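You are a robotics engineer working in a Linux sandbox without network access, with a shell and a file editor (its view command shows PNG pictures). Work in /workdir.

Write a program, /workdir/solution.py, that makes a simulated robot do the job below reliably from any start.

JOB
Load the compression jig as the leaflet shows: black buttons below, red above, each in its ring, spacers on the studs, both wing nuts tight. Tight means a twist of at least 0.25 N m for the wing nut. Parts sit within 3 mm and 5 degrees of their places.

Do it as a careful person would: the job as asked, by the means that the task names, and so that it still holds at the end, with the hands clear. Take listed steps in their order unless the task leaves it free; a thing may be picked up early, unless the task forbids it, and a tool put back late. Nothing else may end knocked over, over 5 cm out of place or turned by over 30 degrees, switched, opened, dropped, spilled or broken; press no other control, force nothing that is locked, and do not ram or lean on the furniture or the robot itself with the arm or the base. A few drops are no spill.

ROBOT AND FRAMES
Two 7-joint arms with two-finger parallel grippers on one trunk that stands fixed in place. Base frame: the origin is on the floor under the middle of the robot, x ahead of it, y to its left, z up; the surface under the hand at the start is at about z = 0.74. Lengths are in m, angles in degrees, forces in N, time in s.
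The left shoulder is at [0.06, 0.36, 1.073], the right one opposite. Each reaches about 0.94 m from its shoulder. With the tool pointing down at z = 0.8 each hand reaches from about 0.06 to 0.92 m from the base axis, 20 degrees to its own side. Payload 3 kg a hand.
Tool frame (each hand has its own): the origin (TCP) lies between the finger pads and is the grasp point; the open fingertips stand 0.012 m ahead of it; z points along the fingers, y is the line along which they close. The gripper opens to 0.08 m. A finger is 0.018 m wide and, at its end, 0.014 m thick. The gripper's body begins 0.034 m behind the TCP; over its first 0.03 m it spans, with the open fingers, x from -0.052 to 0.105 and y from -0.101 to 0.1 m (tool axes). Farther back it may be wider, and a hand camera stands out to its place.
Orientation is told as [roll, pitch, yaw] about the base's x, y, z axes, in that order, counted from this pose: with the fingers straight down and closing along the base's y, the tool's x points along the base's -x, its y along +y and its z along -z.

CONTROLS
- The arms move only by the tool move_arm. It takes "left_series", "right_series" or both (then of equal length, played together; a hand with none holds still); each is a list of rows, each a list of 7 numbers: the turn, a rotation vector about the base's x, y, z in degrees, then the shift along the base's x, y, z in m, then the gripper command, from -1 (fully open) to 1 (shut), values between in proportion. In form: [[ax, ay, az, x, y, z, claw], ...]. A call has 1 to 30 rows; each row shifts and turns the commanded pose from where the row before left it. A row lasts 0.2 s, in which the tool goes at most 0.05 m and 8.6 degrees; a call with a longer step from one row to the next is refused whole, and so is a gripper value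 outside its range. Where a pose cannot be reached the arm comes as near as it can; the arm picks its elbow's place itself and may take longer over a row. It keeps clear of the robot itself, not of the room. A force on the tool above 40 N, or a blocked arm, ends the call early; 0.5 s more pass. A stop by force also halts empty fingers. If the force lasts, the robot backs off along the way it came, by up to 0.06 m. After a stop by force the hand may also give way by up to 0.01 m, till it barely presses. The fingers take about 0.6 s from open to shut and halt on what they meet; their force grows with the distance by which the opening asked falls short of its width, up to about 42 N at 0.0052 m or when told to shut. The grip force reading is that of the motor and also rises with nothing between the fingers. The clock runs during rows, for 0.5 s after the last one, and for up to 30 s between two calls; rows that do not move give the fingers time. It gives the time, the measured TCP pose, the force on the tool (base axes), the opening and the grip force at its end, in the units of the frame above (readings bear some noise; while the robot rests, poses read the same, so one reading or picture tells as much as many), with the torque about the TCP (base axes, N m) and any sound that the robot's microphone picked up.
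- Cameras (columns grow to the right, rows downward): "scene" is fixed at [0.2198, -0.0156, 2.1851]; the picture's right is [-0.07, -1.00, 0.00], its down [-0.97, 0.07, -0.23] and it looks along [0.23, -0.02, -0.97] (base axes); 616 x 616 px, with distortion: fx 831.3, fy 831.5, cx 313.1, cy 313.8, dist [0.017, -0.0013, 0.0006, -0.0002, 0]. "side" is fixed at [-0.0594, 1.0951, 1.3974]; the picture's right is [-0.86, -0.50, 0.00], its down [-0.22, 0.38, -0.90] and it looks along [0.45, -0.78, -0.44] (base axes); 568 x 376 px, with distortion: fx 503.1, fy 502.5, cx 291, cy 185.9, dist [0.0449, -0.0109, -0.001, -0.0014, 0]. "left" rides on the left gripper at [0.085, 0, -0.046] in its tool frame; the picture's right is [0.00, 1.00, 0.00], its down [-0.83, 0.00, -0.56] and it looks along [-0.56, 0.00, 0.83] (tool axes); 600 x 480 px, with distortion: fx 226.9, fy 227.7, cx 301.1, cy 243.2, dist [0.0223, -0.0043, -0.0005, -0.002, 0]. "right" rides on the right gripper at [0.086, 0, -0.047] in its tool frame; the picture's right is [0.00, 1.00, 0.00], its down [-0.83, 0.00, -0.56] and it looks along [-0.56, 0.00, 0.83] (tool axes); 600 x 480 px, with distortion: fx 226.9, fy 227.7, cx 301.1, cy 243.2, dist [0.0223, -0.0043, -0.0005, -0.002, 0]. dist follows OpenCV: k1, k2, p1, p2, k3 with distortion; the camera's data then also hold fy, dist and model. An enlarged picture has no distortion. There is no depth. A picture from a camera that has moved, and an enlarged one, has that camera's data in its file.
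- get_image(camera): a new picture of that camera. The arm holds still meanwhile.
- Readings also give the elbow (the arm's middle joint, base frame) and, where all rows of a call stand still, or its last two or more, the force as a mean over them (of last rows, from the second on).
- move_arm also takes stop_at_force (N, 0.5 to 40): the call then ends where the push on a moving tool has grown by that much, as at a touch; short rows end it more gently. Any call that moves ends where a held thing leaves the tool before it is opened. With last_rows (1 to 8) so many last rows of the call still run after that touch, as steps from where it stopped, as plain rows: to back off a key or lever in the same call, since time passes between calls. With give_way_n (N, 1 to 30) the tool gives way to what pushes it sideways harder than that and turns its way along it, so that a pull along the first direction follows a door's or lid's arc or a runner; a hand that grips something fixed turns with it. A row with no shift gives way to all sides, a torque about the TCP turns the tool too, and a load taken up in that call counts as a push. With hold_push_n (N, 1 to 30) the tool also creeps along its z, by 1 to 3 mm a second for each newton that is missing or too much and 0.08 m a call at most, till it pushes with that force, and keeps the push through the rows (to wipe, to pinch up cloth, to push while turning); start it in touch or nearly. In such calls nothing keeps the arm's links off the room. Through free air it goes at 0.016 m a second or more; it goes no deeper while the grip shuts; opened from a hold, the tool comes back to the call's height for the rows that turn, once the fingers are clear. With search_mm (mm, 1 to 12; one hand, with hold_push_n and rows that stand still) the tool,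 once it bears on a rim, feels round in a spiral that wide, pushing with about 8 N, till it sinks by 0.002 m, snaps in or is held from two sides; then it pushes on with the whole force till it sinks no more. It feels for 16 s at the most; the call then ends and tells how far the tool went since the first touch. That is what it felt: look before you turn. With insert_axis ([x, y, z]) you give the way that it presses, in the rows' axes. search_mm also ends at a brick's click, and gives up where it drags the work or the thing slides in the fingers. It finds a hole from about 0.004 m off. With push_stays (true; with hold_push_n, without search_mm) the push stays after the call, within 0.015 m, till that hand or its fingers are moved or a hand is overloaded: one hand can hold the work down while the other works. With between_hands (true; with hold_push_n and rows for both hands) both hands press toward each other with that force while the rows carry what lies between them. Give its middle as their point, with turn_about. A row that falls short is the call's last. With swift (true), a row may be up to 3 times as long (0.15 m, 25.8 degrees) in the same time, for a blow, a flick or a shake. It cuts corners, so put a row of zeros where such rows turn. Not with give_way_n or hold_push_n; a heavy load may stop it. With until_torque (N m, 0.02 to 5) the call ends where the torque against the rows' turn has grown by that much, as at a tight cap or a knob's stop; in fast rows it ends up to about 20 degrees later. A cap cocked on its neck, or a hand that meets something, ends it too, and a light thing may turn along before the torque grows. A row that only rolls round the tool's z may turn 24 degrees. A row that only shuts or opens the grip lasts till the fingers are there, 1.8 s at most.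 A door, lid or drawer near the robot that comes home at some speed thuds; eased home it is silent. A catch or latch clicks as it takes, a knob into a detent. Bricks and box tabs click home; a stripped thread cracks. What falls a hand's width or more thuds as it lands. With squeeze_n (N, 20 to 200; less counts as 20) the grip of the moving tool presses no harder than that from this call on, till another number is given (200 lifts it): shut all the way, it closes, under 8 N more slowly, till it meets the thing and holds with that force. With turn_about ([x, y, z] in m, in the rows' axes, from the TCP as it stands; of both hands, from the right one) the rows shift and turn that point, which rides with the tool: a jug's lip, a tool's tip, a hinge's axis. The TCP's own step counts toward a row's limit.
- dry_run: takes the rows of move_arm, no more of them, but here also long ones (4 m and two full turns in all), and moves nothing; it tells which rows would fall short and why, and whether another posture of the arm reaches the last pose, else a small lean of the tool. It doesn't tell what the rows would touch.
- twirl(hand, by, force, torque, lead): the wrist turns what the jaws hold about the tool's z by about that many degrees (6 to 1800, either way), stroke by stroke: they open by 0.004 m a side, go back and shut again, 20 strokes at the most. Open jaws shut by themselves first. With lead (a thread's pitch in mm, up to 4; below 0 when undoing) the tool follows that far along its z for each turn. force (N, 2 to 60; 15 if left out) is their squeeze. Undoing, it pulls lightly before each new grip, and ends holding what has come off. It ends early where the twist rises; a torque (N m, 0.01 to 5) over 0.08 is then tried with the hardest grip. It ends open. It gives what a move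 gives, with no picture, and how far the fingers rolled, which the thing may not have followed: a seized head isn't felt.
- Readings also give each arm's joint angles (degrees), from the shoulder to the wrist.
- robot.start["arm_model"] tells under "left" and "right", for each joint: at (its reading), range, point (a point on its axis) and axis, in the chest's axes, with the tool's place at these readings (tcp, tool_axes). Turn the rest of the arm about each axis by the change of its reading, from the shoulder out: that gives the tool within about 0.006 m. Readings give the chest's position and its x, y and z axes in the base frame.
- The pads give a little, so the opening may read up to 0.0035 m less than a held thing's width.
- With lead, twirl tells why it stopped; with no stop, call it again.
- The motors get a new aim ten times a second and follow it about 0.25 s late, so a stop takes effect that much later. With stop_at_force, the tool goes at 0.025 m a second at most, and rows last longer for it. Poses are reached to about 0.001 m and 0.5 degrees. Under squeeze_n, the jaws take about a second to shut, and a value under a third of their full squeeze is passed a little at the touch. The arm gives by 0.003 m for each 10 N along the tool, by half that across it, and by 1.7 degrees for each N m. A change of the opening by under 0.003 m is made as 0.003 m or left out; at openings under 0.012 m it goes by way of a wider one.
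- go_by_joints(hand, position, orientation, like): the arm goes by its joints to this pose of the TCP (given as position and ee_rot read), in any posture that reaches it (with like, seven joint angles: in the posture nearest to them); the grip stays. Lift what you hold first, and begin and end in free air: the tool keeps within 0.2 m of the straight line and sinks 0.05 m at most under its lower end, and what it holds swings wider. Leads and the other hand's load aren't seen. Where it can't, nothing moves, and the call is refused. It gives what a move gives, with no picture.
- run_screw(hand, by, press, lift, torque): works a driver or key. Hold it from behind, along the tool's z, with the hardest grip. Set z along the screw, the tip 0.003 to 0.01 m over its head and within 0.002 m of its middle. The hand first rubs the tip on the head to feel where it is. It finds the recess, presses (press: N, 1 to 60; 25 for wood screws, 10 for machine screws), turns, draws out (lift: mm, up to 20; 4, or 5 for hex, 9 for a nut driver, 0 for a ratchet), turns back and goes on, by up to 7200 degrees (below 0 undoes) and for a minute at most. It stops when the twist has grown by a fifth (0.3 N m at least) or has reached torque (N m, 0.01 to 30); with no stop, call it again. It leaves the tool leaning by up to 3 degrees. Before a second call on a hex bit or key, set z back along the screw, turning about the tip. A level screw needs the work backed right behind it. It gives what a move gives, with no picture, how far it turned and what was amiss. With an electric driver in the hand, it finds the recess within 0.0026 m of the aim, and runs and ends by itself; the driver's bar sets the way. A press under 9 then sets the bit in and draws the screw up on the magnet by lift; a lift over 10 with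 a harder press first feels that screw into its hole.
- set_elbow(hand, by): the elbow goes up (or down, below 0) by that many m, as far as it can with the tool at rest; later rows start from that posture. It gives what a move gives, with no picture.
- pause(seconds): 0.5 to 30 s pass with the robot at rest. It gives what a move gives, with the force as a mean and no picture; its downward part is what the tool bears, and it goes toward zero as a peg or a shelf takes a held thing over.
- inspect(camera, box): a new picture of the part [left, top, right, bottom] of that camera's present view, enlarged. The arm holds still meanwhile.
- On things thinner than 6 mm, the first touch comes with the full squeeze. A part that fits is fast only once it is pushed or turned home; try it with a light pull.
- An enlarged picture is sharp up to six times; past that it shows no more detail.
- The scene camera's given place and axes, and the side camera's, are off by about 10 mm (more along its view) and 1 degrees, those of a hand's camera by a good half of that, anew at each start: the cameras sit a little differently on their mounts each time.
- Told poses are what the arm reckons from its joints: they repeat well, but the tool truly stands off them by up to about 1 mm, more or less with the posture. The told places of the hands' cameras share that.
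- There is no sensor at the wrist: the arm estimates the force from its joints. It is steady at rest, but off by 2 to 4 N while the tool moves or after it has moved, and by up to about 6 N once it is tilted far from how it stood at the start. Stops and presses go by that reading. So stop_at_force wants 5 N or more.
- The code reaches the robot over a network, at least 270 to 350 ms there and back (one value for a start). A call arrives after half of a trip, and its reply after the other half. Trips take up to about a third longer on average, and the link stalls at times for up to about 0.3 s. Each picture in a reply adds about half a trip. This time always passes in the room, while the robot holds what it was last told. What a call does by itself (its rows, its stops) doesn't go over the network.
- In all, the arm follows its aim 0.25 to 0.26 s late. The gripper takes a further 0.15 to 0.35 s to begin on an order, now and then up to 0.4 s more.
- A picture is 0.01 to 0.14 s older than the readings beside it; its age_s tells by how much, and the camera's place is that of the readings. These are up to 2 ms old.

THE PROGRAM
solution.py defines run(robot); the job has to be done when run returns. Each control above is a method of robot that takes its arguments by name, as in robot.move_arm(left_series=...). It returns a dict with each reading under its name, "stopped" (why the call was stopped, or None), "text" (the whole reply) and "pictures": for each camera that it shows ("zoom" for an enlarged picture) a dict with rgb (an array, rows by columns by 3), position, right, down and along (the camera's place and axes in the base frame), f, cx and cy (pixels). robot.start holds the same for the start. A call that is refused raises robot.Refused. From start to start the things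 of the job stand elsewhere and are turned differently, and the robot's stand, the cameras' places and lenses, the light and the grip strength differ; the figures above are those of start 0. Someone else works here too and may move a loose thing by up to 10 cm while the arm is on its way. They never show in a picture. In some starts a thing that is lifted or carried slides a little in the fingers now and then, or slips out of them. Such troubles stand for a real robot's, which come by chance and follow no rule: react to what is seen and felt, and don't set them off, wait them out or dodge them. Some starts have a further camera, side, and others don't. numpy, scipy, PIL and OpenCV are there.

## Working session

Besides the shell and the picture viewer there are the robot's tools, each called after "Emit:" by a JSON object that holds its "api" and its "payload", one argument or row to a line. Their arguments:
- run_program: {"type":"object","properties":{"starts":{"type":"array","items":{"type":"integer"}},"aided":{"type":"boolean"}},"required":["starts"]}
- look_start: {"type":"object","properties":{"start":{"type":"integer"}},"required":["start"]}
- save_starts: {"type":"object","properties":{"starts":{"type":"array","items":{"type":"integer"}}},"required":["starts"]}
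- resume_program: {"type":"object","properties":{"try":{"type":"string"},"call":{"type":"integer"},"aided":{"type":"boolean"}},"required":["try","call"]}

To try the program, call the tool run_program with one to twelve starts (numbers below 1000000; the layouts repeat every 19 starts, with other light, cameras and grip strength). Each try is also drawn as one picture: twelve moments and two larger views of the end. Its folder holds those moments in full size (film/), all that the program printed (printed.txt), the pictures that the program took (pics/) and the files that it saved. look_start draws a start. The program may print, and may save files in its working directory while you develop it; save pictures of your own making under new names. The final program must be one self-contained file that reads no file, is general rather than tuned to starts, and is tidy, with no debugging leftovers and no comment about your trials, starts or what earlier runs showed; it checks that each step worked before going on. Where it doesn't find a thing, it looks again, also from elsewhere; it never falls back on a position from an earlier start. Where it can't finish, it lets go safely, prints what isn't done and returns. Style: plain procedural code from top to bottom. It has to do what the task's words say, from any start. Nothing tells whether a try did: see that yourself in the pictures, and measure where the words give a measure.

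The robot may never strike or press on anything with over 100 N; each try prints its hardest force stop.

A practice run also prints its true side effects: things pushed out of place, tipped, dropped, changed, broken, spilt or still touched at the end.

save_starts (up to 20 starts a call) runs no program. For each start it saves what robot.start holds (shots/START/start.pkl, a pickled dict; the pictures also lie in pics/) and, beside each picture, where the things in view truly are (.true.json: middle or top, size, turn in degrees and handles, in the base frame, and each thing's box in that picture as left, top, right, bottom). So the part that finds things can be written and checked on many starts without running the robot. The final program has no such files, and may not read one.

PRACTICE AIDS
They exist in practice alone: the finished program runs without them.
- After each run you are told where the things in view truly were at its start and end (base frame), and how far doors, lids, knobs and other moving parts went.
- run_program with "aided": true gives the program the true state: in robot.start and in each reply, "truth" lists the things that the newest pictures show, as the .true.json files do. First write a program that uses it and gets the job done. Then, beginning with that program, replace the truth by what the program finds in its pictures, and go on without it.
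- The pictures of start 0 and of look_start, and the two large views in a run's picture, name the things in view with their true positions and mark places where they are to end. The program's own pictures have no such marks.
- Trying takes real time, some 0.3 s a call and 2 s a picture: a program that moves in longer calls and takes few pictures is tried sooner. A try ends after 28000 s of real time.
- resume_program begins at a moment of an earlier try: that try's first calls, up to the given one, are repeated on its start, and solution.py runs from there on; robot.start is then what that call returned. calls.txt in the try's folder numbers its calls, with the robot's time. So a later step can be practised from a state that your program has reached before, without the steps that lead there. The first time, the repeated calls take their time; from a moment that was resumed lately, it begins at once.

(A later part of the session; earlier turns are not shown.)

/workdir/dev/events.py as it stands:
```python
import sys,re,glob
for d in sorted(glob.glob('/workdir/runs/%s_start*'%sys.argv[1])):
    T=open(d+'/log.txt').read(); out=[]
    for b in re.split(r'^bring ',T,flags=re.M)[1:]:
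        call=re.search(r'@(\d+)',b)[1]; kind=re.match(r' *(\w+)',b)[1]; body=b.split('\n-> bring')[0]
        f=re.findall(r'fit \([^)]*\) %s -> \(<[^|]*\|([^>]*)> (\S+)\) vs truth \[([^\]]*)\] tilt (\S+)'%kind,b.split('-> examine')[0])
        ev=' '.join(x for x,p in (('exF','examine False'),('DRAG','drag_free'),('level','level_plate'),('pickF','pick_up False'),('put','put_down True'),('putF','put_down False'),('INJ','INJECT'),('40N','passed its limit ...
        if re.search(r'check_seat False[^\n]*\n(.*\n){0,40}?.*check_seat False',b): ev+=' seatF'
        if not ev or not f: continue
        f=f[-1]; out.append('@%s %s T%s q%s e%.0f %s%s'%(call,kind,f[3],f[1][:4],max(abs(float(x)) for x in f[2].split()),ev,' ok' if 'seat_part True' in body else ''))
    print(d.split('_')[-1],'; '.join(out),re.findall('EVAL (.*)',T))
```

Emit:
{"api": "run_program", "payload": {
  "starts": [122,123,124,125,126,127,128,129,130,131,132,133],
  "aided": true
}}

```text
start 122: the program ran to its end; ended at 1844 s after 899 calls; force stops 0; side effects: none; picture: runs/048_start122/film.png
truly, at the start (base frame, m): compression jig middle [0.686, 0.068, 0.776], turned -61.0 degrees; spacer ring middle [0.519, 0.259, 0.745], turned 41.0 degrees; spacer ring middle [0.775, 0.274, 0.745], turned -72.0 degrees; rubber button middle [0.792, -0.095, 0.746], turned 78.0 degrees; rubber button middle [0.53, -0.025, 0.746], turned 35.0 degrees; rubber button middle [0.584, -0.067, 0.746], turned 94.0 degrees; middle plate middle [0.613, 0.265, 0.758], turned -90.0 degrees; spacer ring middle [0.652, 0.399, 0.745], turned -126.0 degrees; spacer ring middle [0.763, 0.354, 0.745], turned 77.0 degrees; rubber button middle [0.761, -0.199, 0.746], turned -144.0 degrees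; rubber button middle [0.747, -0.323, 0.746], turned -114.0 degrees; rubber button middle [0.476, -0.163, 0.746], turned -83.0 degrees; top plate middle [0.693, 0.265, 0.758], turned -90.0 degrees; wing nut middle [0.528, -0.101, 0.75], turned -38.0 degrees; wing nut middle [0.676, -0.278, 0.75], turned 104.0 degrees; plate rest middle [0.653, 0.265, 0.747], turned -90.0 degrees
truly, at the end (base frame, m): compression jig middle [0.678, 0.065, 0.776], turned -63.0 degrees; spacer ring middle [0.648, 0.124, 0.763], turned 39.0 degrees; spacer ring middle [0.709, 0.005, 0.763], turned -106.0 degrees; rubber button middle [0.695, 0.034, 0.764], turned 121.0 degrees; rubber button middle [0.663, 0.096, 0.764], turned 49.0 degrees; rubber button middle [0.679, 0.064, 0.764], turned 122.0 degrees; middle plate middle [0.678, 0.065, 0.774], turned -62.0 degrees; spacer ring middle [0.648, 0.124, 0.783], turned -141.0 degrees; spacer ring middle [0.709, 0.005, 0.783], turned 13.0 degrees; rubber button middle [0.677, 0.065, 0.784], turned -116.0 degrees; rubber button middle [0.661, 0.099, 0.784], turned -71.0 degrees; rubber button middle [0.693, 0.033, 0.784], turned -40.0 degrees; top plate middle [0.678, 0.065, 0.794], turned -62.0 degrees; wing nut middle [0.709, 0.005, 0.809], turned 92.0 degrees; wing nut middle [0.648, 0.124, 0.809], turned -12.0 degrees
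The jig is loaded and both wing nuts are tight.

start 123: the program ran to its end; ended at 2151 s after 1067 calls; force stops 0; side effects: none; picture: runs/048_start123/film.png
truly, at the start (base frame, m): compression jig middle [0.448, -0.281, 0.776], turned -29.0 degrees; spacer ring middle [0.373, -0.064, 0.745], turned 110.0 degrees; spacer ring middle [0.626, 0.36, 0.745], turned -21.0 degrees; rubber button middle [0.664, -0.239, 0.746], turned -9.0 degrees; rubber button middle [0.592, -0.226, 0.746], turned -33.0 degrees; rubber button middle [0.611, -0.332, 0.746], turned 154.0 degrees; middle plate middle [0.529, 0.157, 0.758], turned -97.0 degrees; spacer ring middle [0.453, 0.28, 0.745], turned 43.0 degrees; spacer ring middle [0.548, 0.279, 0.745], turned -100.0 degrees; rubber button middle [0.699, 0.185, 0.746], turned 166.0 degrees; rubber button middle [0.518, -0.06, 0.746], turned 7.0 degrees; rubber button middle [0.677, -0.4, 0.746], turned 38.0 degrees; top plate middle [0.608, 0.147, 0.758], turned -97.0 degrees; wing nut middle [0.508, -0.454, 0.75], turned 169.0 degrees; wing nut middle [0.599, -0.166, 0.75], turned -22.0 degrees; plate rest middle [0.569, 0.152, 0.747], turned -97.0 degrees
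truly, at the end (base frame, m): compression jig middle [0.447, -0.275, 0.776], turned -41.0 degrees; spacer ring middle [0.498, -0.318, 0.763], turned 54.0 degrees; spacer ring middle [0.397, -0.231, 0.783], turned -78.0 degrees; rubber button middle [0.42, -0.252, 0.764], turned -80.0 degrees; rubber button middle [0.447, -0.275, 0.764], turned -93.0 degrees; rubber button middle [0.474, -0.297, 0.764], turned 83.0 degrees; middle plate middle [0.447, -0.275, 0.774], turned 139.0 degrees; spacer ring middle [0.397, -0.231, 0.763], turned 77.0 degrees; spacer ring middle [0.498, -0.318, 0.783], turned -112.0 degrees; rubber button middle [0.421, -0.251, 0.784], turned 173.0 degrees; rubber button middle [0.447, -0.275, 0.784], turned 29.0 degrees; rubber button middle [0.472, -0.3, 0.784], turned -48.0 degrees; top plate middle [0.448, -0.275, 0.794], turned -41.0 degrees; wing nut middle [0.498, -0.319, 0.809], turned -8.0 degrees; wing nut middle [0.397, -0.23, 0.809], turned -24.0 degrees
The jig is loaded and both wing nuts are tight.

start 124: the program ran to its end; ended at 1946 s after 973 calls; force stops 0; side effects: none; picture: runs/048_start124/film.png
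truly, at the start (base frame, m): compression jig middle [0.531, 0.015, 0.776], turned 8.0 degrees; spacer ring middle [0.378, 0.131, 0.745], turned -169.0 degrees; spacer ring middle [0.656, 0.479, 0.745], turned 71.0 degrees; rubber button middle [0.702, -0.332, 0.746], turned -48.0 degrees; rubber button middle [0.42, -0.177, 0.746], turned -47.0 degrees; rubber button middle [0.552, -0.13, 0.746], turned 168.0 degrees; middle plate middle [0.543, 0.189, 0.758], turned -81.0 degrees; spacer ring middle [0.488, 0.544, 0.745], turned 165.0 degrees; spacer ring middle [0.576, 0.361, 0.745], turned -11.0 degrees; rubber button middle [0.763, 0.226, 0.746], turned 71.0 degrees; rubber button middle [0.614, -0.256, 0.746], turned -51.0 degrees; rubber button middle [0.636, -0.091, 0.746], turned 68.0 degrees; top plate middle [0.622, 0.202, 0.758], turned -81.0 degrees; wing nut middle [0.734, -0.106, 0.75], turned 81.0 degrees; wing nut middle [0.639, -0.335, 0.75], turned -98.0 degrees; plate rest middle [0.582, 0.196, 0.747], turned -81.0 degrees
truly, at the end (base frame, m): compression jig middle [0.522, 0.017, 0.776], turned -4.0 degrees; spacer ring middle [0.455, 0.022, 0.763], turned 127.0 degrees; spacer ring middle [0.455, 0.022, 0.783], turned -7.0 degrees; rubber button middle [0.557, 0.015, 0.764], turned -82.0 degrees; rubber button middle [0.487, 0.02, 0.764], turned -97.0 degrees; rubber button middle [0.522, 0.018, 0.764], turned -106.0 degrees; middle plate middle [0.522, 0.017, 0.774], turned 176.0 degrees; spacer ring middle [0.588, 0.013, 0.783], turned 174.0 degrees; spacer ring middle [0.588, 0.013, 0.763], turned 30.0 degrees; rubber button middle [0.558, 0.014, 0.784], turned 81.0 degrees; rubber button middle [0.488, 0.022, 0.784], turned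 -85.0 degrees; rubber button middle [0.522, 0.019, 0.784], turned 168.0 degrees; top plate middle [0.522, 0.016, 0.794], turned -4.0 degrees; wing nut middle [0.455, 0.022, 0.809], turned -42.0 degrees; wing nut middle [0.589, 0.013, 0.809], turned 11.0 degrees
The jig is loaded and both wing nuts are tight.

start 125: the program ran to its end; ended at 1922 s after 996 calls; force stops 0; side effects: none; picture: runs/048_start125/film.png
truly, at the start (base frame, m): compression jig middle [0.543, -0.199, 0.776], turned 57.0 degrees; spacer ring middle [0.678, -0.056, 0.745], turned 46.0 degrees; spacer ring middle [0.511, 0.314, 0.745], turned -89.0 degrees; rubber button middle [0.501, 0.037, 0.746], turned -156.0 degrees; rubber button middle [0.671, -0.275, 0.746], turned 56.0 degrees; rubber button middle [0.564, -0.348, 0.746], turned 103.0 degrees; middle plate middle [0.623, 0.088, 0.758], turned -71.0 degrees; spacer ring middle [0.45, 0.155, 0.745], turned 177.0 degrees; spacer ring middle [0.71, 0.269, 0.745], turned 165.0 degrees; rubber button middle [0.731, -0.21, 0.746], turned 155.0 degrees; rubber button middle [0.703, -0.116, 0.746], turned 146.0 degrees; rubber button middle [0.616, -0.412, 0.746], turned -168.0 degrees; top plate middle [0.699, 0.114, 0.758], turned -71.0 degrees; wing nut middle [0.652, -0.214, 0.75], turned 120.0 degrees; wing nut middle [0.658, -0.321, 0.75], turned -3.0 degrees; plate rest middle [0.661, 0.101, 0.747], turned -71.0 degrees
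truly, at the end (base frame, m): compression jig middle [0.538, -0.202, 0.776], turned 51.0 degrees; spacer ring middle [0.496, -0.254, 0.763], turned 22.0 degrees; spacer ring middle [0.581, -0.15, 0.783], turned -140.0 degrees; rubber button middle [0.561, -0.174, 0.764], turned 165.0 degrees; rubber button middle [0.538, -0.202, 0.764], turned 31.0 degrees; rubber button middle [0.517, -0.228, 0.764], turned 80.0 degrees; middle plate middle [0.539, -0.201, 0.774], turned -129.0 degrees; spacer ring middle [0.581, -0.15, 0.763], turned 123.0 degrees; spacer ring middle [0.496, -0.254, 0.783], turned 95.0 degrees; rubber button middle [0.56, -0.175, 0.784], turned 160.0 degrees; rubber button middle [0.537, -0.201, 0.784], turned 133.0 degrees; rubber button middle [0.514, -0.229, 0.784], turned -162.0 degrees; top plate middle [0.539, -0.202, 0.794], turned -129.0 degrees; wing nut middle [0.496, -0.254, 0.809], turned -104.0 degrees; wing nut middle [0.581, -0.15, 0.809], turned -142.0 degrees
The jig is loaded and both wing nuts are tight.

start 126: the program ran to its end; ended at 1985 s after 978 calls; force stops 0; side effects: none; picture: runs/048_start126/film.png
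truly, at the start (base frame, m): compression jig middle [0.553, -0.128, 0.776], turned 41.0 degrees; spacer ring middle [0.676, -0.111, 0.745], turned 26.0 degrees; spacer ring middle [0.667, 0.246, 0.745], turned 43.0 degrees; rubber button middle [0.599, -0.405, 0.746], turned -76.0 degrees; rubber button middle [0.676, -0.249, 0.746], turned 54.0 degrees; rubber button middle [0.747, -0.023, 0.746], turned 112.0 degrees; middle plate middle [0.661, 0.116, 0.758], turned -81.0 degrees; spacer ring middle [0.733, 0.371, 0.745], turned -2.0 degrees; spacer ring middle [0.509, -0.013, 0.745], turned 166.0 degrees; rubber button middle [0.766, -0.174, 0.746], turned -152.0 degrees; rubber button middle [0.704, -0.177, 0.746], turned -160.0 degrees; rubber button middle [0.718, -0.343, 0.746], turned 59.0 degrees; top plate middle [0.74, 0.129, 0.758], turned -81.0 degrees; wing nut middle [0.934, -0.423, 0.75], turned 64.0 degrees; wing nut middle [0.565, -0.253, 0.75], turned 164.0 degrees; plate rest middle [0.701, 0.123, 0.747], turned -81.0 degrees
truly, at the end (base frame, m): compression jig middle [0.542, -0.132, 0.776], turned 38.0 degrees; spacer ring middle [0.594, -0.091, 0.763], turned 80.0 degrees; spacer ring middle [0.49, -0.173, 0.783], turned -2.0 degrees; rubber button middle [0.57, -0.11, 0.764], turned -53.0 degrees; rubber button middle [0.543, -0.131, 0.764], turned 47.0 degrees; rubber button middle [0.516, -0.153, 0.764], turned 90.0 degrees; middle plate middle [0.542, -0.131, 0.774], turned -142.0 degrees; spacer ring middle [0.594, -0.091, 0.783], turned -52.0 degrees; spacer ring middle [0.49, -0.173, 0.763], turned 114.0 degrees; rubber button middle [0.515, -0.151, 0.784], turned -126.0 degrees; rubber button middle [0.542, -0.131, 0.784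], turned -135.0 degrees; rubber button middle [0.57, -0.11, 0.784], turned 84.0 degrees; top plate middle [0.542, -0.133, 0.794], turned -142.0 degrees; wing nut middle [0.595, -0.09, 0.809], turned 176.0 degrees; wing nut middle [0.49, -0.173, 0.809], turned -31.0 degrees
The jig is loaded and both wing nuts are tight.

start 127: the program ran to its end; ended at 1784 s after 933 calls; force stops 0; side effects: none; picture: runs/048_start127/film.png
truly, at the start (base frame, m): compression jig middle [0.4, 0.094, 0.776], turned 165.0 degrees; spacer ring middle [0.656, 0.435, 0.745], turned 42.0 degrees; spacer ring middle [0.44, 0.182, 0.745], turned -19.0 degrees; rubber button middle [0.302, -0.221, 0.746], turned -36.0 degrees; rubber button middle [0.588, 0.112, 0.746], turned 150.0 degrees; rubber button middle [0.559, -0.02, 0.746], turned 119.0 degrees; middle plate middle [0.565, 0.242, 0.758], turned -71.0 degrees; spacer ring middle [0.413, 0.284, 0.745], turned 48.0 degrees; spacer ring middle [0.483, 0.475, 0.745], turned -142.0 degrees; rubber button middle [0.542, 0.046, 0.746], turned -26.0 degrees; rubber button middle [0.479, -0.078, 0.746], turned 54.0 degrees; rubber button middle [0.526, -0.165, 0.746], turned -171.0 degrees; top plate middle [0.641, 0.267, 0.758], turned -71.0 degrees; wing nut middle [0.534, -0.253, 0.75], turned 175.0 degrees; wing nut middle [0.656, 0.036, 0.75], turned 157.0 degrees; plate rest middle [0.603, 0.255, 0.747], turned -71.0 degrees
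truly, at the end (base frame, m): compression jig middle [0.395, 0.087, 0.776], turned 156.0 degrees; spacer ring middle [0.334, 0.114, 0.783], turned 0.0 degrees; spacer ring middle [0.456, 0.061, 0.763], turned 62.0 degrees; rubber button middle [0.364, 0.101, 0.764], turned 15.0 degrees; rubber button middle [0.395, 0.087, 0.764], turned 171.0 degrees; rubber button middle [0.427, 0.073, 0.764], turned 170.0 degrees; middle plate middle [0.395, 0.087, 0.774], turned -24.0 degrees; spacer ring middle [0.334, 0.114, 0.763], turned 100.0 degrees; spacer ring middle [0.456, 0.061, 0.783], turned -154.0 degrees; rubber button middle [0.394, 0.086, 0.784], turned -20.0 degrees; rubber button middle [0.429, 0.07, 0.784], turned 90.0 degrees; rubber button middle [0.363, 0.102, 0.784], turned -135.0 degrees; top plate middle [0.396, 0.088, 0.794], turned -24.0 degrees; wing nut middle [0.334, 0.114, 0.809], turned 108.0 degrees; wing nut middle [0.457, 0.061, 0.809], turned -53.0 degrees
The jig is loaded and both wing nuts are tight.

start 128: the program ran to its end; ended at 2430 s after 1177 calls; force stops 0; side effects: none; picture: runs/048_start128/film.png
truly, at the start (base frame, m): compression jig middle [0.609, -0.181, 0.776], turned -178.0 degrees; spacer ring middle [0.86, 0.183, 0.745], turned 82.0 degrees; spacer ring middle [0.758, -0.024, 0.745], turned -60.0 degrees; rubber button middle [0.601, -0.332, 0.746], turned -145.0 degrees; rubber button middle [0.736, -0.253, 0.746], turned -166.0 degrees; rubber button middle [0.857, -0.1, 0.746], turned 172.0 degrees; middle plate middle [0.652, 0.136, 0.758], turned -92.0 degrees; spacer ring middle [0.493, 0.124, 0.745], turned 44.0 degrees; spacer ring middle [0.807, 0.357, 0.745], turned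 6.0 degrees; rubber button middle [0.836, 0.107, 0.746], turned -112.0 degrees; rubber button middle [0.67, -0.385, 0.746], turned 42.0 degrees; rubber button middle [0.693, -0.044, 0.746], turned -177.0 degrees; top plate middle [0.732, 0.134, 0.758], turned -92.0 degrees; wing nut middle [0.753, -0.307, 0.75], turned 157.0 degrees; wing nut middle [0.672, -0.313, 0.75], turned 61.0 degrees; plate rest middle [0.692, 0.135, 0.747], turned -92.0 degrees
truly, at the end (base frame, m): compression jig middle [0.602, -0.178, 0.776], turned 169.0 degrees; spacer ring middle [0.537, -0.164, 0.783], turned -113.0 degrees; spacer ring middle [0.537, -0.166, 0.763], turned -115.0 degrees; rubber button middle [0.568, -0.171, 0.764], turned 174.0 degrees; rubber button middle [0.601, -0.178, 0.764], turned 109.0 degrees; rubber button middle [0.634, -0.184, 0.764], turned 161.0 degrees; middle plate middle [0.603, -0.178, 0.774], turned 169.0 degrees; spacer ring middle [0.668, -0.191, 0.763], turned -42.0 degrees; spacer ring middle [0.668, -0.192, 0.783], turned -29.0 degrees; rubber button middle [0.637, -0.185, 0.784], turned -140.0 degrees; rubber button middle [0.57, -0.169, 0.784], turned -9.0 degrees; rubber button middle [0.603, -0.175, 0.784], turned 15.0 degrees; top plate middle [0.602, -0.179, 0.794], turned 169.0 degrees; wing nut middle [0.668, -0.191, 0.809], turned 92.0 degrees; wing nut middle [0.537, -0.165, 0.809], turned -42.0 degrees
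The jig is loaded and both wing nuts are tight.

start 129: the program ran to its end; ended at 2124 s after 1011 calls; force stops 0; side effects: none; picture: runs/048_start129/film.png
truly, at the start (base frame, m): compression jig middle [0.718, 0.0, 0.776], turned -90.0 degrees; spacer ring middle [0.635, -0.067, 0.745], turned 58.0 degrees; spacer ring middle [0.724, 0.388, 0.745], turned 139.0 degrees; rubber button middle [0.692, -0.214, 0.746], turned 111.0 degrees; rubber button middle [0.549, -0.282, 0.746], turned 29.0 degrees; rubber button middle [0.536, -0.362, 0.746], turned 81.0 degrees; middle plate middle [0.772, 0.23, 0.758], turned -66.0 degrees; spacer ring middle [0.639, 0.111, 0.745], turned -120.0 degrees; spacer ring middle [0.656, 0.259, 0.745], turned -95.0 degrees; rubber button middle [0.807, -0.075, 0.746], turned -49.0 degrees; rubber button middle [0.635, -0.182, 0.746], turned -54.0 degrees; rubber button middle [0.679, -0.385, 0.746], turned -133.0 degrees; top plate middle [0.846, 0.262, 0.758], turned -66.0 degrees; wing nut middle [0.571, -0.055, 0.75], turned -117.0 degrees; wing nut middle [0.818, -0.192, 0.75], turned -147.0 degrees
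truly, at the end (base frame, m): compression jig middle [0.696, 0.001, 0.776], turned -100.0 degrees; spacer ring middle [0.685, -0.064, 0.763], turned 109.0 degrees; spacer ring middle [0.708, 0.067, 0.783], turned 85.0 degrees; rubber button middle [0.696, 0.002, 0.764], turned 176.0 degrees; rubber button middle [0.691, -0.033, 0.764], turned 34.0 degrees; rubber button middle [0.702, 0.037, 0.764], turned 116.0 degrees; middle plate middle [0.697, 0.002, 0.774], turned -100.0 degrees; spacer ring middle [0.708, 0.067, 0.763], turned -176.0 degrees; spacer ring middle [0.685, -0.064, 0.783], turned -138.0 degrees; rubber button middle [0.696, 0.001, 0.784], turned 88.0 degrees; rubber button middle [0.689, -0.033, 0.784], turned -33.0 degrees; rubber button middle [0.704, 0.036, 0.784], turned -97.0 degrees; top plate middle [0.697, 0.002, 0.794], turned -99.0 degrees; wing nut middle [0.685, -0.065, 0.809], turned 21.0 degrees; wing nut middle [0.708, 0.067, 0.809], turned -163.0 degrees
The jig is loaded and both wing nuts are tight.

start 130: the program ran to its end; ended at 1878 s after 941 calls; force stops 0; side effects: none; picture: runs/048_start130/film.png
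truly, at the start (base frame, m): compression jig middle [0.639, -0.189, 0.776], turned -79.0 degrees; spacer ring middle [0.719, -0.029, 0.745], turned 14.0 degrees; spacer ring middle [0.553, 0.28, 0.745], turned -175.0 degrees; rubber button middle [0.683, -0.4, 0.746], turned 140.0 degrees; rubber button middle [0.414, -0.123, 0.746], turned 34.0 degrees; rubber button middle [0.705, -0.514, 0.746], turned -114.0 degrees; middle plate middle [0.583, 0.096, 0.758], turned -96.0 degrees; spacer ring middle [0.69, 0.239, 0.745], turned 120.0 degrees; spacer ring middle [0.501, 0.097, 0.745], turned 162.0 degrees; rubber button middle [0.739, -0.26, 0.746], turned -54.0 degrees; rubber button middle [0.537, -0.368, 0.746], turned 99.0 degrees; rubber button middle [0.468, -0.139, 0.746], turned -175.0 degrees; top plate middle [0.663, 0.088, 0.758], turned -96.0 degrees; wing nut middle [0.502, -0.453, 0.75], turned -109.0 degrees; wing nut middle [0.66, -0.335, 0.75], turned -14.0 degrees; plate rest middle [0.623, 0.092, 0.747], turned -96.0 degrees
truly, at the end (base frame, m): compression jig middle [0.643, -0.189, 0.776], turned -82.0 degrees; spacer ring middle [0.653, -0.255, 0.763], turned 6.0 degrees; spacer ring middle [0.635, -0.124, 0.783], turned 162.0 degrees; rubber button middle [0.644, -0.189, 0.764], turned 162.0 degrees; rubber button middle [0.648, -0.224, 0.764], turned -18.0 degrees; rubber button middle [0.639, -0.154, 0.764], turned -2.0 degrees; middle plate middle [0.643, -0.19, 0.774], turned -82.0 degrees; spacer ring middle [0.653, -0.255, 0.783], turned 113.0 degrees; spacer ring middle [0.635, -0.124, 0.763], turned 141.0 degrees; rubber button middle [0.641, -0.19, 0.784], turned 14.0 degrees; rubber button middle [0.647, -0.223, 0.784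], turned 123.0 degrees; rubber button middle [0.639, -0.154, 0.784], turned 178.0 degrees; top plate middle [0.643, -0.189, 0.794], turned -82.0 degrees; wing nut middle [0.634, -0.123, 0.809], turned -176.0 degrees; wing nut middle [0.653, -0.256, 0.809], turned -164.0 degrees
The jig is loaded and both wing nuts are tight.

start 131: the program ran to its end; ended at 2083 s after 1015 calls; force stops 0; side effects: none; picture: runs/048_start131/film.png
truly, at the start (base frame, m): compression jig middle [0.622, -0.069, 0.776], turned -23.0 degrees; spacer ring middle [0.806, -0.038, 0.745], turned 169.0 degrees; spacer ring middle [0.549, 0.354, 0.745], turned -82.0 degrees; rubber button middle [0.607, -0.459, 0.746], turned -78.0 degrees; rubber button middle [0.877, -0.059, 0.746], turned 168.0 degrees; rubber button middle [0.713, -0.254, 0.746], turned 113.0 degrees; middle plate middle [0.706, 0.17, 0.758], turned -80.0 degrees; spacer ring middle [0.88, 0.093, 0.745], turned 164.0 degrees; spacer ring middle [0.567, 0.103, 0.745], turned 99.0 degrees; rubber button middle [0.807, -0.304, 0.746], turned 48.0 degrees; rubber button middle [0.772, -0.09, 0.746], turned 162.0 degrees; rubber button middle [0.791, -0.204, 0.746], turned 126.0 degrees; top plate middle [0.785, 0.184, 0.758], turned -80.0 degrees; wing nut middle [0.644, -0.281, 0.75], turned -59.0 degrees; wing nut middle [0.886, -0.258, 0.75], turned 96.0 degrees; plate rest middle [0.746, 0.177, 0.747], turned -80.0 degrees
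truly, at the end (base frame, m): compression jig middle [0.612, -0.073, 0.776], turned -29.0 degrees; spacer ring middle [0.671, -0.105, 0.763], turned -160.0 degrees; spacer ring middle [0.554, -0.041, 0.783], turned -85.0 degrees; rubber button middle [0.581, -0.056, 0.764], turned 104.0 degrees; rubber button middle [0.643, -0.089, 0.764], turned -146.0 degrees; rubber button middle [0.612, -0.073, 0.764], turned -155.0 degrees; middle plate middle [0.613, -0.073, 0.774], turned -29.0 degrees; spacer ring middle [0.671, -0.105, 0.783], turned -46.0 degrees; spacer ring middle [0.554, -0.041, 0.763], turned 160.0 degrees; rubber button middle [0.582, -0.056, 0.784], turned 154.0 degrees; rubber button middle [0.612, -0.074, 0.784], turned -92.0 degrees; rubber button middle [0.643, -0.091, 0.784], turned -143.0 degrees; top plate middle [0.613, -0.073, 0.794], turned -29.0 degrees; wing nut middle [0.671, -0.105, 0.809], turned 16.0 degrees; wing nut middle [0.554, -0.041, 0.809], turned -35.0 degrees
The jig is loaded and both wing nuts are tight.

start 132: the program ran to its end; ended at 1928 s after 955 calls; force stops 0; side effects: none; picture: runs/048_start132/film.png
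truly, at the start (base frame, m): compression jig middle [0.552, 0.004, 0.776], turned -14.0 degrees; spacer ring middle [0.388, 0.19, 0.745], turned 163.0 degrees; spacer ring middle [0.6, 0.413, 0.745], turned 5.0 degrees; rubber button middle [0.697, -0.294, 0.746], turned 180.0 degrees; rubber button middle [0.767, -0.246, 0.746], turned 149.0 degrees; rubber button middle [0.593, 0.152, 0.746], turned 180.0 degrees; middle plate middle [0.552, 0.278, 0.758], turned -89.0 degrees; spacer ring middle [0.539, 0.164, 0.745], turned -115.0 degrees; spacer ring middle [0.645, 0.098, 0.745], turned -11.0 degrees; rubber button middle [0.595, 0.106, 0.746], turned -4.0 degrees; rubber button middle [0.387, 0.057, 0.746], turned 26.0 degrees; rubber button middle [0.566, -0.122, 0.746], turned 136.0 degrees; top plate middle [0.632, 0.279, 0.758], turned -89.0 degrees; wing nut middle [0.634, -0.107, 0.75], turned -90.0 degrees; wing nut middle [0.394, -0.245, 0.75], turned -165.0 degrees; plate rest middle [0.592, 0.278, 0.747], turned -89.0 degrees
truly, at the end (base frame, m): compression jig middle [0.547, 0.0, 0.776], turned -18.0 degrees; spacer ring middle [0.61, -0.021, 0.783], turned 162.0 degrees; spacer ring middle [0.484, 0.021, 0.783], turned -39.0 degrees; rubber button middle [0.514, 0.01, 0.764], turned -64.0 degrees; rubber button middle [0.581, -0.008, 0.764], turned -109.0 degrees; rubber button middle [0.546, 0.005, 0.764], turned -168.0 degrees; middle plate middle [0.547, -0.001, 0.774], turned -18.0 degrees; spacer ring middle [0.484, 0.02, 0.763], turned -118.0 degrees; spacer ring middle [0.61, -0.021, 0.763], turned -44.0 degrees; rubber button middle [0.547, -0.003, 0.784], turned 7.0 degrees; rubber button middle [0.514, 0.01, 0.784], turned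 68.0 degrees; rubber button middle [0.58, -0.013, 0.784], turned -123.0 degrees; top plate middle [0.547, -0.001, 0.794], turned -18.0 degrees; wing nut middle [0.61, -0.021, 0.809], turned 33.0 degrees; wing nut middle [0.483, 0.021, 0.809], turned 167.0 degrees
The jig is loaded and both wing nuts are tight.

start 133: the program ran to its end; ended at 1933 s after 940 calls; force stops 0; side effects: none; picture: runs/048_start133/film.png
truly, at the start (base frame, m): compression jig middle [0.568, 0.0, 0.776], turned -90.0 degrees; spacer ring middle [0.652, 0.491, 0.745], turned -90.0 degrees; spacer ring middle [0.471, 0.454, 0.745], turned 112.0 degrees; rubber button middle [0.476, -0.139, 0.746], turned 69.0 degrees; rubber button middle [0.443, 0.036, 0.746], turned 162.0 degrees; rubber button middle [0.564, -0.408, 0.746], turned -111.0 degrees; middle plate middle [0.554, 0.252, 0.758], turned -108.0 degrees; spacer ring middle [0.436, 0.317, 0.745], turned -177.0 degrees; spacer ring middle [0.698, 0.102, 0.745], turned -150.0 degrees; rubber button middle [0.705, 0.053, 0.746], turned 174.0 degrees; rubber button middle [0.624, -0.404, 0.746], turned 157.0 degrees; rubber button middle [0.653, -0.019, 0.746], turned 79.0 degrees; top plate middle [0.63, 0.228, 0.758], turned -108.0 degrees; wing nut middle [0.481, -0.204, 0.75], turned -50.0 degrees; wing nut middle [0.655, -0.102, 0.75], turned 50.0 degrees; plate rest middle [0.592, 0.24, 0.747], turned -108.0 degrees
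truly, at the end (base frame, m): compression jig middle [0.566, 0.0, 0.776], turned -93.0 degrees; spacer ring middle [0.57, 0.066, 0.783], turned -153.0 degrees; spacer ring middle [0.563, -0.066, 0.783], turned 45.0 degrees; rubber button middle [0.564, -0.034, 0.764], turned 80.0 degrees; rubber button middle [0.566, 0.001, 0.764], turned 174.0 degrees; rubber button middle [0.568, 0.035, 0.764], turned -55.0 degrees; middle plate middle [0.567, 0.0, 0.774], turned -93.0 degrees; spacer ring middle [0.571, 0.067, 0.763], turned 165.0 degrees; spacer ring middle [0.563, -0.066, 0.763], turned -153.0 degrees; rubber button middle [0.564, -0.036, 0.784], turned 126.0 degrees; rubber button middle [0.569, 0.034, 0.784], turned -161.0 degrees; rubber button middle [0.565, 0.0, 0.784], turned 1.0 degrees; top plate middle [0.567, 0.0, 0.794], turned -93.0 degrees; wing nut middle [0.57, 0.067, 0.809], turned 157.0 degrees; wing nut middle [0.563, -0.067, 0.809], turned -161.0 degrees
The jig is loaded and both wing nuts are tight.
```

```bash
cd /workdir; cp dev/final_038.py solution.py; python3 dev/cyc4.py 048
```

```text
122 [70,10,0.8] 146/151 L3 j0 0.9 | [70,23,0.8] 139/158 L3 j1 0.8 | [70,10,0.8] 110/145 L3 j-1 1.3 | [70,23,0.8] 122/133 L3 j0 1.0 | [70,10,0.8] 81/112 L4 j0 1.0
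123 [70,10,0.8] 217/155 L2 j0 0.5 | [70,23,0.8] 204/160 L3 j-1 1.0 | [70,10,0.8] 171/145 L4 j0 1.0 | [70,23,0.8] 257/107 L3 j-11 0.9 | [70,10,0.8] 169/109 L3 j0 1.0
124 [70,23,0.8] 180/183 L5 j-4 1.1 | [70,10,0.8] 224/104 L5 j0 1.0 | [70,23,0.8] 156/113 L2 j-1 1.1 | [70,10,0.8] 197/76 L5 j0 1.1 | [70,23,0.8] 139/123 L4 j-6 0.8
125 [70,23,0.8] 209/205 L5 j-2 0.6 | [70,10,0.8] 218/150 L4 j-1 0.7 | [70,23,0.8] 191/186 L4 j-2 0.6 | [70,10,0.8] 184/133 L4 j0 0.8 | [70,23,0.8] 189/167 L3 j-1 1.1
126 [70,10,0.8] 228/195 L3 j-2 0.8 | [70,23,0.8] 201/224 L4 j-1 0.9 | [70,10,0.8] 192/174 L3 j-1 0.5 | [70,23,0.8] 160/160 L2 j0 1.0 | [70,10,0.8] 141/163 L4 j-1 0.6
127 [70,10,0.8] 158/148 L3 j-1 0.9 | [70,23,0.8] 158/159 L3 j-1 0.9 | [70,10,0.8] 154/126 L3 j0 1.0 | [70,23,0.8] 185/186 L5 j-5 0.8 | [70,10,0.8] 150/114 L3 j-1 1.1
128 [70,23,0.8] 214/242 L6 j-8 0.8 | [70,10,0.8] 188/163 L2 j0 1.1 | [70,23,0.8] 234/185 L5 j-4 1.0 | [70,10,0.8] 139/149 L3 j0 1.4 | [70,23,0.8] 140/175 L3 j-1 1.0
129 [70,23,0.8] 120/177 L3 j0 0.5 | [70,10,0.8] 108/107 L2 j0 1.4 | [70,23,0.8] 127/198 L9 j-10 1.1 | [70,10,0.8] 63/119 L3 j0 1.0 | [70,23,0.8] 71/105 L2 j0 1.0
130 [70,23,0.8] 78/88 L3 j0 1.4 | [70,10,0.8] 48/98 L4 j-1 0.8 | [70,23,0.8] 69/55 L3 j0 0.5 | [70,10,0.8] 35/69 L4 j-1 1.1 | [70,23,0.8] 52/42 L3 j0 1.0
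131 [70,23,0.8] 179/129 L4 j-1 0.5 | [70,10,0.8] 205/102 L6 j0 1.0 | [70,23,0.8] 162/130 L4 j-2 1.1 | [70,10,0.8] 176/118 L4 j-1 0.6 | [70,23,0.8] 140/94 L4 j-1 0.6
132 [70,10,0.8] 152/192 L4 j-1 1.3 | [70,23,0.8] 205/158 L5 j-1 1.6 | [70,10,0.8] 173/151 L4 j-1 1.4 | [70,23,0.8] 145/156 L3 j0 1.3 | [70,10,0.8] 142/110 L4 j0 1.3
133 [70,10,0.8] 111/186 L3 j1 0.8 | [70,23,0.8] 105/203 L2 j0 0.0 | [70,10,0.8] 89/253 L4 j-2 1.0 | [70,23,0.8] 98/224 L4 j0 1.0 | [70,10,0.8] 87/179 L3 j0 1.0
(np.float64(70.0), np.float64(10.0), np.float64(0.8)) n 30 angle 144+-34 loaded 3.5 creep mean 0.99 >1.8: 0  >3: 0 jig 0.5 max 2
(np.float64(70.0), np.float64(23.0), np.float64(0.8)) n 30 angle 154+-42 loaded 3.7 creep mean 0.90 >1.8: 0  >3: 0 jig 2.1 max 11
```

```bash
cd /workdir; cat > dev/cyc5.py <<'EOF'
import sys,glob,json,numpy as np
def state(e):
    J=[t for t in e['truth'] if t[0]=='com'][0]; a=np.radians(J[2]); R=np.array([[np.cos(a),-np.sin(a)],[np.sin(a),np.cos(a)]])
    B=sorted([np.r_[(np.array(t[1][:2])-J[1][:2])@R*1e3,t[1][2]>0.775,(t[2]-J[2])%360,t[3]] for t in e['truth'] if t[0]=='rub'],key=lambda q:q[0]+1000*q[2])
    P=[np.r_[(np.array(t[1][:2])-J[1][:2])@R*1e3,(t[2]-J[2]+90)%360-90,t[3]] for n in('mid','top') for t in e['truth'] if t[0]==n]
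    if len(B)!=6 or len(P)!=2: return None
    B=np.array(B); B[:,:2]-=[[-35,0],[0,0],[35,0]]*2
    return B,np.array(P),J[2]
for d in sorted(x for r in sys.argv[1:] for x in glob.glob('/workdir/runs/%s_start*'%r)):
    try: E=[json.loads(l) for l in open(d+'/cyc.txt')]
    except Exception: continue
    S=[x for x in (state(e) for e in E if e['t']=='pos') if x]; n=sum(e['t']=='cyc' for e in E)
    if len(S)<6: print(d[-3:],'few'); continue
    a=np.mean([x[0] for x in S[:4]],0); b=np.mean([x[0] for x in S[-4:]],0); P=np.mean([x[1] for x in S],0)
    print(d[-3:],'n%d jig%4.0f'%(n,S[0][2]),'P %.0f(%.1f,%.1f) %.0f(%.1f,%.1f) t%.0f,%.0f'%(P[0,2],*P[0,:2],P[1,2],*P[1,:2],*P[:,3]),' | '.join('%3.0f%s %.1f,%.1f'%(S[0][0][i,3],'u'*int(S[0][0][i,4]>90),*(b[i,:2]-a[i,:2])) for i in range(6)))
EOF
python3 dev/cyc5.py 045 048
```

```text
110 n8 jig -88 P -0(-0.2,0.2) -0(0.5,0.4) t0,0 216 0.0,0.5 | 290 -0.0,0.7 | 190 -0.3,0.2 |   3 -0.2,1.5 | 310 0.0,1.0 |  66 -0.0,1.9
111 n6 jig -79 P -0(0.1,0.5) 0(0.3,0.7) t0,0 109 0.4,0.0 | 245 0.0,0.0 |   6 0.3,-1.4 | 260 0.0,-0.7 | 126 0.5,-0.1 | 204 0.7,-0.7
112 n8 jig -31 P 0(-0.5,0.9) -0(0.5,0.3) t0,0 106 -0.4,0.6 | 189 -0.2,0.2 | 183 -0.9,0.1 | 153 0.0,1.2 | 229 -1.7,-5.5 | 201 -1.0,-1.9
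113 n1 jig -17 P 0(-0.6,0.1) 0(-0.2,0.7) t0,0 316 -0.3,0.3 | 210 -1.3,0.9 | 269 -1.0,0.3 |  87 -1.0,0.1 |  26 -0.7,-0.2 | 256 -0.2,0.3
114 few
115 few
116 n2 jig 178 P 180(0.0,-0.2) 180(-0.0,0.3) t0,0  55 1.0,-0.6 | 246 0.8,-1.0 | 108 0.0,-0.4 | 337 0.0,-1.6 |  21 0.1,-1.7 | 187 -1.0,-0.5
117 n3 jig  10 P 180(-0.5,0.3) 180(0.0,0.2) t0,0 133 -0.7,-0.3 | 121 -0.8,0.1 | 187 -0.1,-0.3 | 243 -1.0,-0.3 | 220 -0.7,0.1 | 129 -0.1,-0.3
118 n1 jig -91 P -0(0.6,0.6) 0(-0.4,0.5) t0,0 121 0.7,-0.6 | 353 0.0,0.0 |  89 0.2,0.8 | 316 3.6,5.6 |  13 0.8,-0.7 | 156 0.0,-0.7
119 n8 jig -84 P 1(-0.3,-0.1) 0(0.1,-0.0) t0,0 270 0.1,-0.5 | 135 0.0,0.2 |  46 -0.2,-0.4 |  16 -0.8,0.5 | 322 -1.0,0.0 | 228 -0.1,0.4
120 n4 jig -83 P -0(0.6,0.1) 0(0.3,0.9) t0,0  80 -2.2,-0.8 |  35 -1.3,1.5 |  76 -8.0,24.2 | 302 42.9,7.3 |  31 10.5,12.0 |  60 3.3,3.1
121 n6 jig-136 P -0(-0.6,0.9) 0(-0.3,0.4) t0,0 236 0.2,0.5 | 323 -0.2,0.2 | 357 -0.2,0.2 | 195 -0.2,0.9 |   9 0.2,0.5 | 262 -0.2,0.5
122 n5 jig -63 P 0(-0.4,-0.3) 1(-0.7,0.0) t0,0 112 0.2,0.4 | 184 0.2,0.4 | 183 0.2,0.4 | 351 -2.0,0.5 | 306 0.2,0.4 |  22 0.2,0.4
123 n5 jig -31 P 180(0.2,-0.2) 0(0.8,0.3) t0,0 321 -1.0,0.5 | 308 -0.7,0.7 | 125 -0.7,0.5 | 214 -0.8,1.4 |  70 -0.7,0.7 | 353 -0.4,0.6
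124 n5 jig   7 P 180(-0.2,-0.8) 0(0.3,-0.8) t0,0 268 -0.1,0.1 | 258 0.6,-0.3 | 282 -0.3,-0.6 | 279 0.1,0.2 | 172 -0.5,-0.2 |  86 -0.3,-1.2
125 n5 jig  57 P 180(0.9,-0.2) 180(0.8,-0.3) t0,0  28 0.4,0.3 | 340 -0.2,0.2 | 114 0.0,0.2 | 148 -0.5,-0.2 |  82 0.3,-0.6 | 109 0.4,-0.6
126 n5 jig  42 P 180(0.4,0.6) 180(-0.5,-0.3) t0,0  51 1.6,-0.2 |   8 1.1,-0.2 | 268 0.9,0.1 | 193 0.8,-0.2 | 186 0.4,-1.0 |  43 0.6,-0.3
127 n5 jig 163 P 180(-0.1,-0.1) 181(-0.4,-0.6) t0,0  14 1.1,0.9 |  15 1.4,0.5 | 219 -0.2,0.1 | 294 -2.0,0.5 | 184 0.9,-0.1 |  68 0.9,-0.5
128 n5 jig-178 P -0(-0.5,0.0) 0(0.3,0.5) t0,0 351 2.5,-0.8 | 299 1.4,-0.7 |   5 0.9,-0.1 |  50 0.9,-0.3 | 206 0.1,-1.0 | 180 0.3,-1.1
129 n5 jig -97 P -0(-0.1,-0.0) 1(-0.8,-0.1) t0,0 216 -1.1,1.1 | 275 -0.9,0.9 | 134 -0.6,0.6 |   2 -0.2,0.8 | 187 -0.9,0.9 |  67 -0.6,0.8
130 n5 jig -80 P 0(0.8,-0.3) -0(-0.1,-0.5) t0,0  80 0.3,0.5 | 245 0.1,0.7 |  64 0.8,-0.2 | 260 0.3,0.5 |  96 1.1,-0.2 | 205 0.0,0.9
131 n5 jig -25 P -0(-0.0,0.3) -0(0.6,0.4) t0,0 133 0.4,0.3 | 234 0.0,-0.0 | 243 -0.2,0.3 | 182 -0.0,0.1 | 297 0.1,0.0 | 246 0.1,-0.1
132 n5 jig -15 P -0(0.0,-0.9) 0(0.6,-0.9) t0,0 314 0.5,-0.5 | 209 -2.3,4.5 | 269 -1.1,1.7 |  85 1.0,-1.4 |  26 0.2,-1.0 | 255 -0.8,-0.7
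133 n5 jig -89 P -0(-0.0,0.7) 0(-0.1,0.9) t0,0  38 -0.0,0.3 | 267 -0.5,0.7 | 173 0.1,-0.4 | 292 -0.1,0.4 |  95 0.1,-0.2 | 219 0.1,0.3
```

```bash
cd /workdir; cat > dev/cyc6.py <<'EOF'
import sys,json,re,numpy as np
exec(open('/workdir/dev/cyc5.py').read().split('for d in sorted')[0])
d='/workdir/runs/'+sys.argv[1]; E=[json.loads(l) for l in open(d+'/cyc.txt')]
last=''; prev=None; n=0
for e in E:
    if e['t']=='cyc': print('cyc',e['least'],e['pace'])
    elif e['t']=='un': last='u%d %d'%(e['k'],e['by'])
    elif e['t']=='str': last='s%d %d%s'%(e['k'],e['turned'],'*'*e['tight'])
    elif e['t']=='pos':
        x=state(e)
        if x is None: continue
        B,P,j=x; ch=np.abs(B[:,:2]-prev[:,:2]).max() if prev is not None else 9; prev=B; n+=1
        if ch>1.2 or '*' in last: print('%-8s j%.0f'%(last,j),' '.join('%.0f,%.0f/%.0f'%(*b[:2],b[3]) for b in B),'P',' '.join('%.1f,%.1f/%.0f'%tuple(p[:3]) for p in P))
        else: print(last,end='; ')
        if n>int(sys.argv[2]): break
EOF
python3 dev/cyc6.py 045_start120 36; python3 dev/events.py 045 | cut -c1-260; python3 dev/events.py 048 | cut -c1-260
```

```text
         j-83 -2,1/80 0,0/35 -1,-0/76 1,10/302 1,4/31 0,1/60 P 1.0,-0.1/0 0.0,0.0/0
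u0 90    j-83 -3,-0/80 0,0/35 -2,1/76 1,12/302 2,5/31 0,1/61 P 1.0,-0.1/0 0.1,1.0/1
u1 90; u0 170; cyc 70 4
u1 170; s1 69; s0 83; s1 69; s0 71; s1 73; s0 72    j-83 -5,-1/79 0,1/34 -2,-0/75 4,16/300 3,6/30 0,1/60 P 0.1,1.0/-1 0.1,1.0/0
s1 70    j-84 -5,-1/80 0,1/34 -2,1/76 6,19/300 5,8/30 0,1/61 P 1.1,0.9/0 0.1,1.0/0
s0 84*   j-92 -6,-0/81 -1,1/34 -3,0/75 10,23/299 6,9/31 1,1/61 P 0.0,0.0/0 0.0,0.0/0
s1 55*   j-94 -4,0/82 -1,1/33 -4,0/75 14,28/299 8,12/33 2,3/62 P 0.9,1.1/0 -0.1,1.0/0
u0 90    j-89 -4,1/82 -1,1/33 -3,0/75 16,28/298 10,13/33 2,2/61 P 1.0,-0.0/0 0.0,1.0/0
u1 90; u0 170; cyc 70 10
u1 170; s0 69; s1 76; s0 70; s1 70; s0 67*   j-90 -5,0/82 -1,1/32 -4,-0/74 18,29/299 9,13/34 2,2/62 P 0.0,0.0/0 0.0,1.0/0
s1 69    j-90 -5,0/82 -1,1/32 -4,-0/74 20,31/299 10,13/34 2,2/61 P 1.0,-0.0/0 0.0,1.0/0
s1 51*   j-98 -4,1/82 -1,1/31 -4,0/73 21,32/299 10,14/35 2,2/61 P 1.0,0.1/-1 -0.1,1.0/0
u0 90; u1 90; u0 170; cyc 35 10
u1 170; s1 55; s0 60; s1 34; s0 35; s1 35; s0 35; s1 36; s0 35; start110 @78 black T0 q0.88 e1 pickF; @85 black T0 q0.10 e57 exF ['worst 2.0: 2.0 0.2 1.0 1.0 0.8 1.0 n-0.5 n-0.5', 'worst 2.4: 2.2 1.0 1.4 1.0 1.0 2.2 n-0.5 n-0.5']
start111 @77 black T0 q0.85 e1 pickF; @84 black T0 q0.15 e27 exF; @211 red T0 q0.91 e1  seatF ok; @230 red T0 q0.92 e1 put ['worst 1.9: 1.0 0.7 1.4 1.4 1.7 0.5 n-0.5 n-0.5']
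start112 @76 black T0 q0.90 e1 put carryF; @101 black T0 q0.88 e0 slip carryF; @156 spacer T0 q0.79 e2 put carryF; @328 nut T0 q0.87 e1 put carryF ['worst 1.6: 1.0 0.0 0.0 1.4 0.0 1.0 n-0.5 n-0.5', 'worst 7.3: 0.0 0.3 0.7 7.2 0.7 2.8 n-0.5 n-1.5']
start113  ['worst 1.6: 1.4 0.9 1.5 0.0 0.6 0.6 n-0.5 n-0.5']
start114 @217 nut T0 q0.88 e1 put carryF ['worst 1.7: 1.0 1.2 1.0 1.0 0.2 0.8 n-0.5 n-0.5']
start115 @31 spacer T0 q0.71 e2 slip carryF; @56 spacer T90 q0.84 e1 put carryF; @205 red T0 q0.92 e2  seatF ok; @226 red T0 q0.90 e2 put; @235 red T0 q0.92 e1  seatF ok; @254 red T0 q0.88 e1 put; @283 red T0 q0.92 e0  seatF ok; @319 nut T0 q0.78 e1 put carryF
start116  ['worst 1.5: 1.4 0.2 0.2 1.0 1.3 1.0 n-0.5 n-0.5']
start117 @46 spacer T0 q0.78 e1 lowF ok ['worst 1.4: 1.4 0.5 0.5 1.0 0.5 0.5 n-0.5 n-0.5']
start118  ['worst 7.4: 0.0 0.4 0.6 1.4 7.4 0.6 n-0.5 n-0.5']
start119 @175 red T0 q0.91 e0 slip carryF; @200 red T90 q0.75 e1 put carryF; @329 nut T0 q0.78 e1 put carryF ['worst 1.4: 0.0 0.7 0.9 0.0 1.2 1.0 n-0.5 n-0.5', 'worst 2.2: 1.0 0.2 1.3 1.0 2.0 1.0 n-0.5 n-0.5']
start120  ['worst 10.3: 0.0 2.3 0.8 4.1 10.3 0.8 n-0.5 n-0.5']
start121 @59 black T0 q0.90 e0  seatF ok; @79 black T0 q0.89 e0 put; @165 spacer T0 q0.86 e1 put carryF; @407 nut T0 q0.72 e4 putF slip; @429 nut T0 q0.68 e4 putF 40N short; @451 nut T0 q0.67 e4 putF slip ['worst 3.2: 0.0 3.2 0.4 1.0 0.4 2.5 n-0.5 n-0.5']
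start122  ['worst 3.5: 1.4 0.9 1.1 2.9 3.5 1.2 n-0.5 n-0.5']
start123 @108 middle T0 q0.87 e0 slip carryF; @133 middle T7 q0.86 e0 level ok; @179 red T0 q0.91 e1  seatF ok; @198 red T0 q0.88 e1 put ['worst 2.6: 0.0 0.6 1.1 2.0 1.0 2.5 n-0.5 n-0.5']
start124  ['worst 1.4: 1.0 0.6 0.4 0.1 1.0 1.2 n-0.5 n-0.5']
start125 @137 spacer T0 q0.80 e2 slip carryF ['worst 1.6: 0.0 1.6 1.3 0.6 1.1 0.2 n-0.5 n-0.5']
start126 @303 nut T0 q0.89 e1 put carryF ['worst 2.2: 1.4 1.7 0.6 1.4 2.1 0.6 n-0.5 n-0.5']
start127  ['worst 3.1: 0.0 0.2 1.0 0.8 3.0 0.8 n-0.5 n-0.5']
start128 @174 red T0 q0.91 e0  seatF ok; @195 red T0 q0.91 e0 put; @220 red T0 q0.92 e1 lowF ok; @260 nut T0 q0.86 e0 slip carryF; @285 nut T90 q0.88 e1 DRAG; @310 nut T90 q0.85 e0 DRAG; @332 nut T90 q0.45 e115 exF; @353 nut T90 q0.87 e1 DRAG; @378 nut T90 q0.
start129 @152 red T0 q0.93 e1 pickF; @160 red T0 q0.27 e63 exF; @177 red T0 q0.91 e0 put carryF ['worst 2.1: 1.0 1.5 1.2 2.0 0.9 1.0 n-0.5 n-0.5']
start130 @59 black T0 q0.88 e1  seatF ok; @81 black T0 q0.85 e0  seatF ok; @103 black T0 q0.88 e1  seatF ok; @123 black T0 q0.78 e0 put; @132 black T0 q0.85 e1 put ['worst 4.2: 1.0 0.9 0.4 4.2 1.1 1.1 n-0.5 n-0.5']
start131 @79 black T0 q0.88 e0 put carryF; @104 black T0 q0.88 e0  seatF ok; @124 black T0 q0.77 e0 put; @163 spacer T0 q0.79 e1 put carryF; @334 nut T0 q0.91 e0 put carryF ['worst 3.0: 0.0 0.4 1.0 2.9 1.8 1.1 n-0.5 n-0.5']
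start132  ['worst 5.1: 5.1 0.9 2.9 4.9 2.7 2.2 n-0.5 n-0.5']
start133 @225 nut T0 q0.86 e1 put carryF ['worst 3.1: 1.0 0.2 1.0 3.0 1.2 1.1 n-0.5 n-0.5']
```

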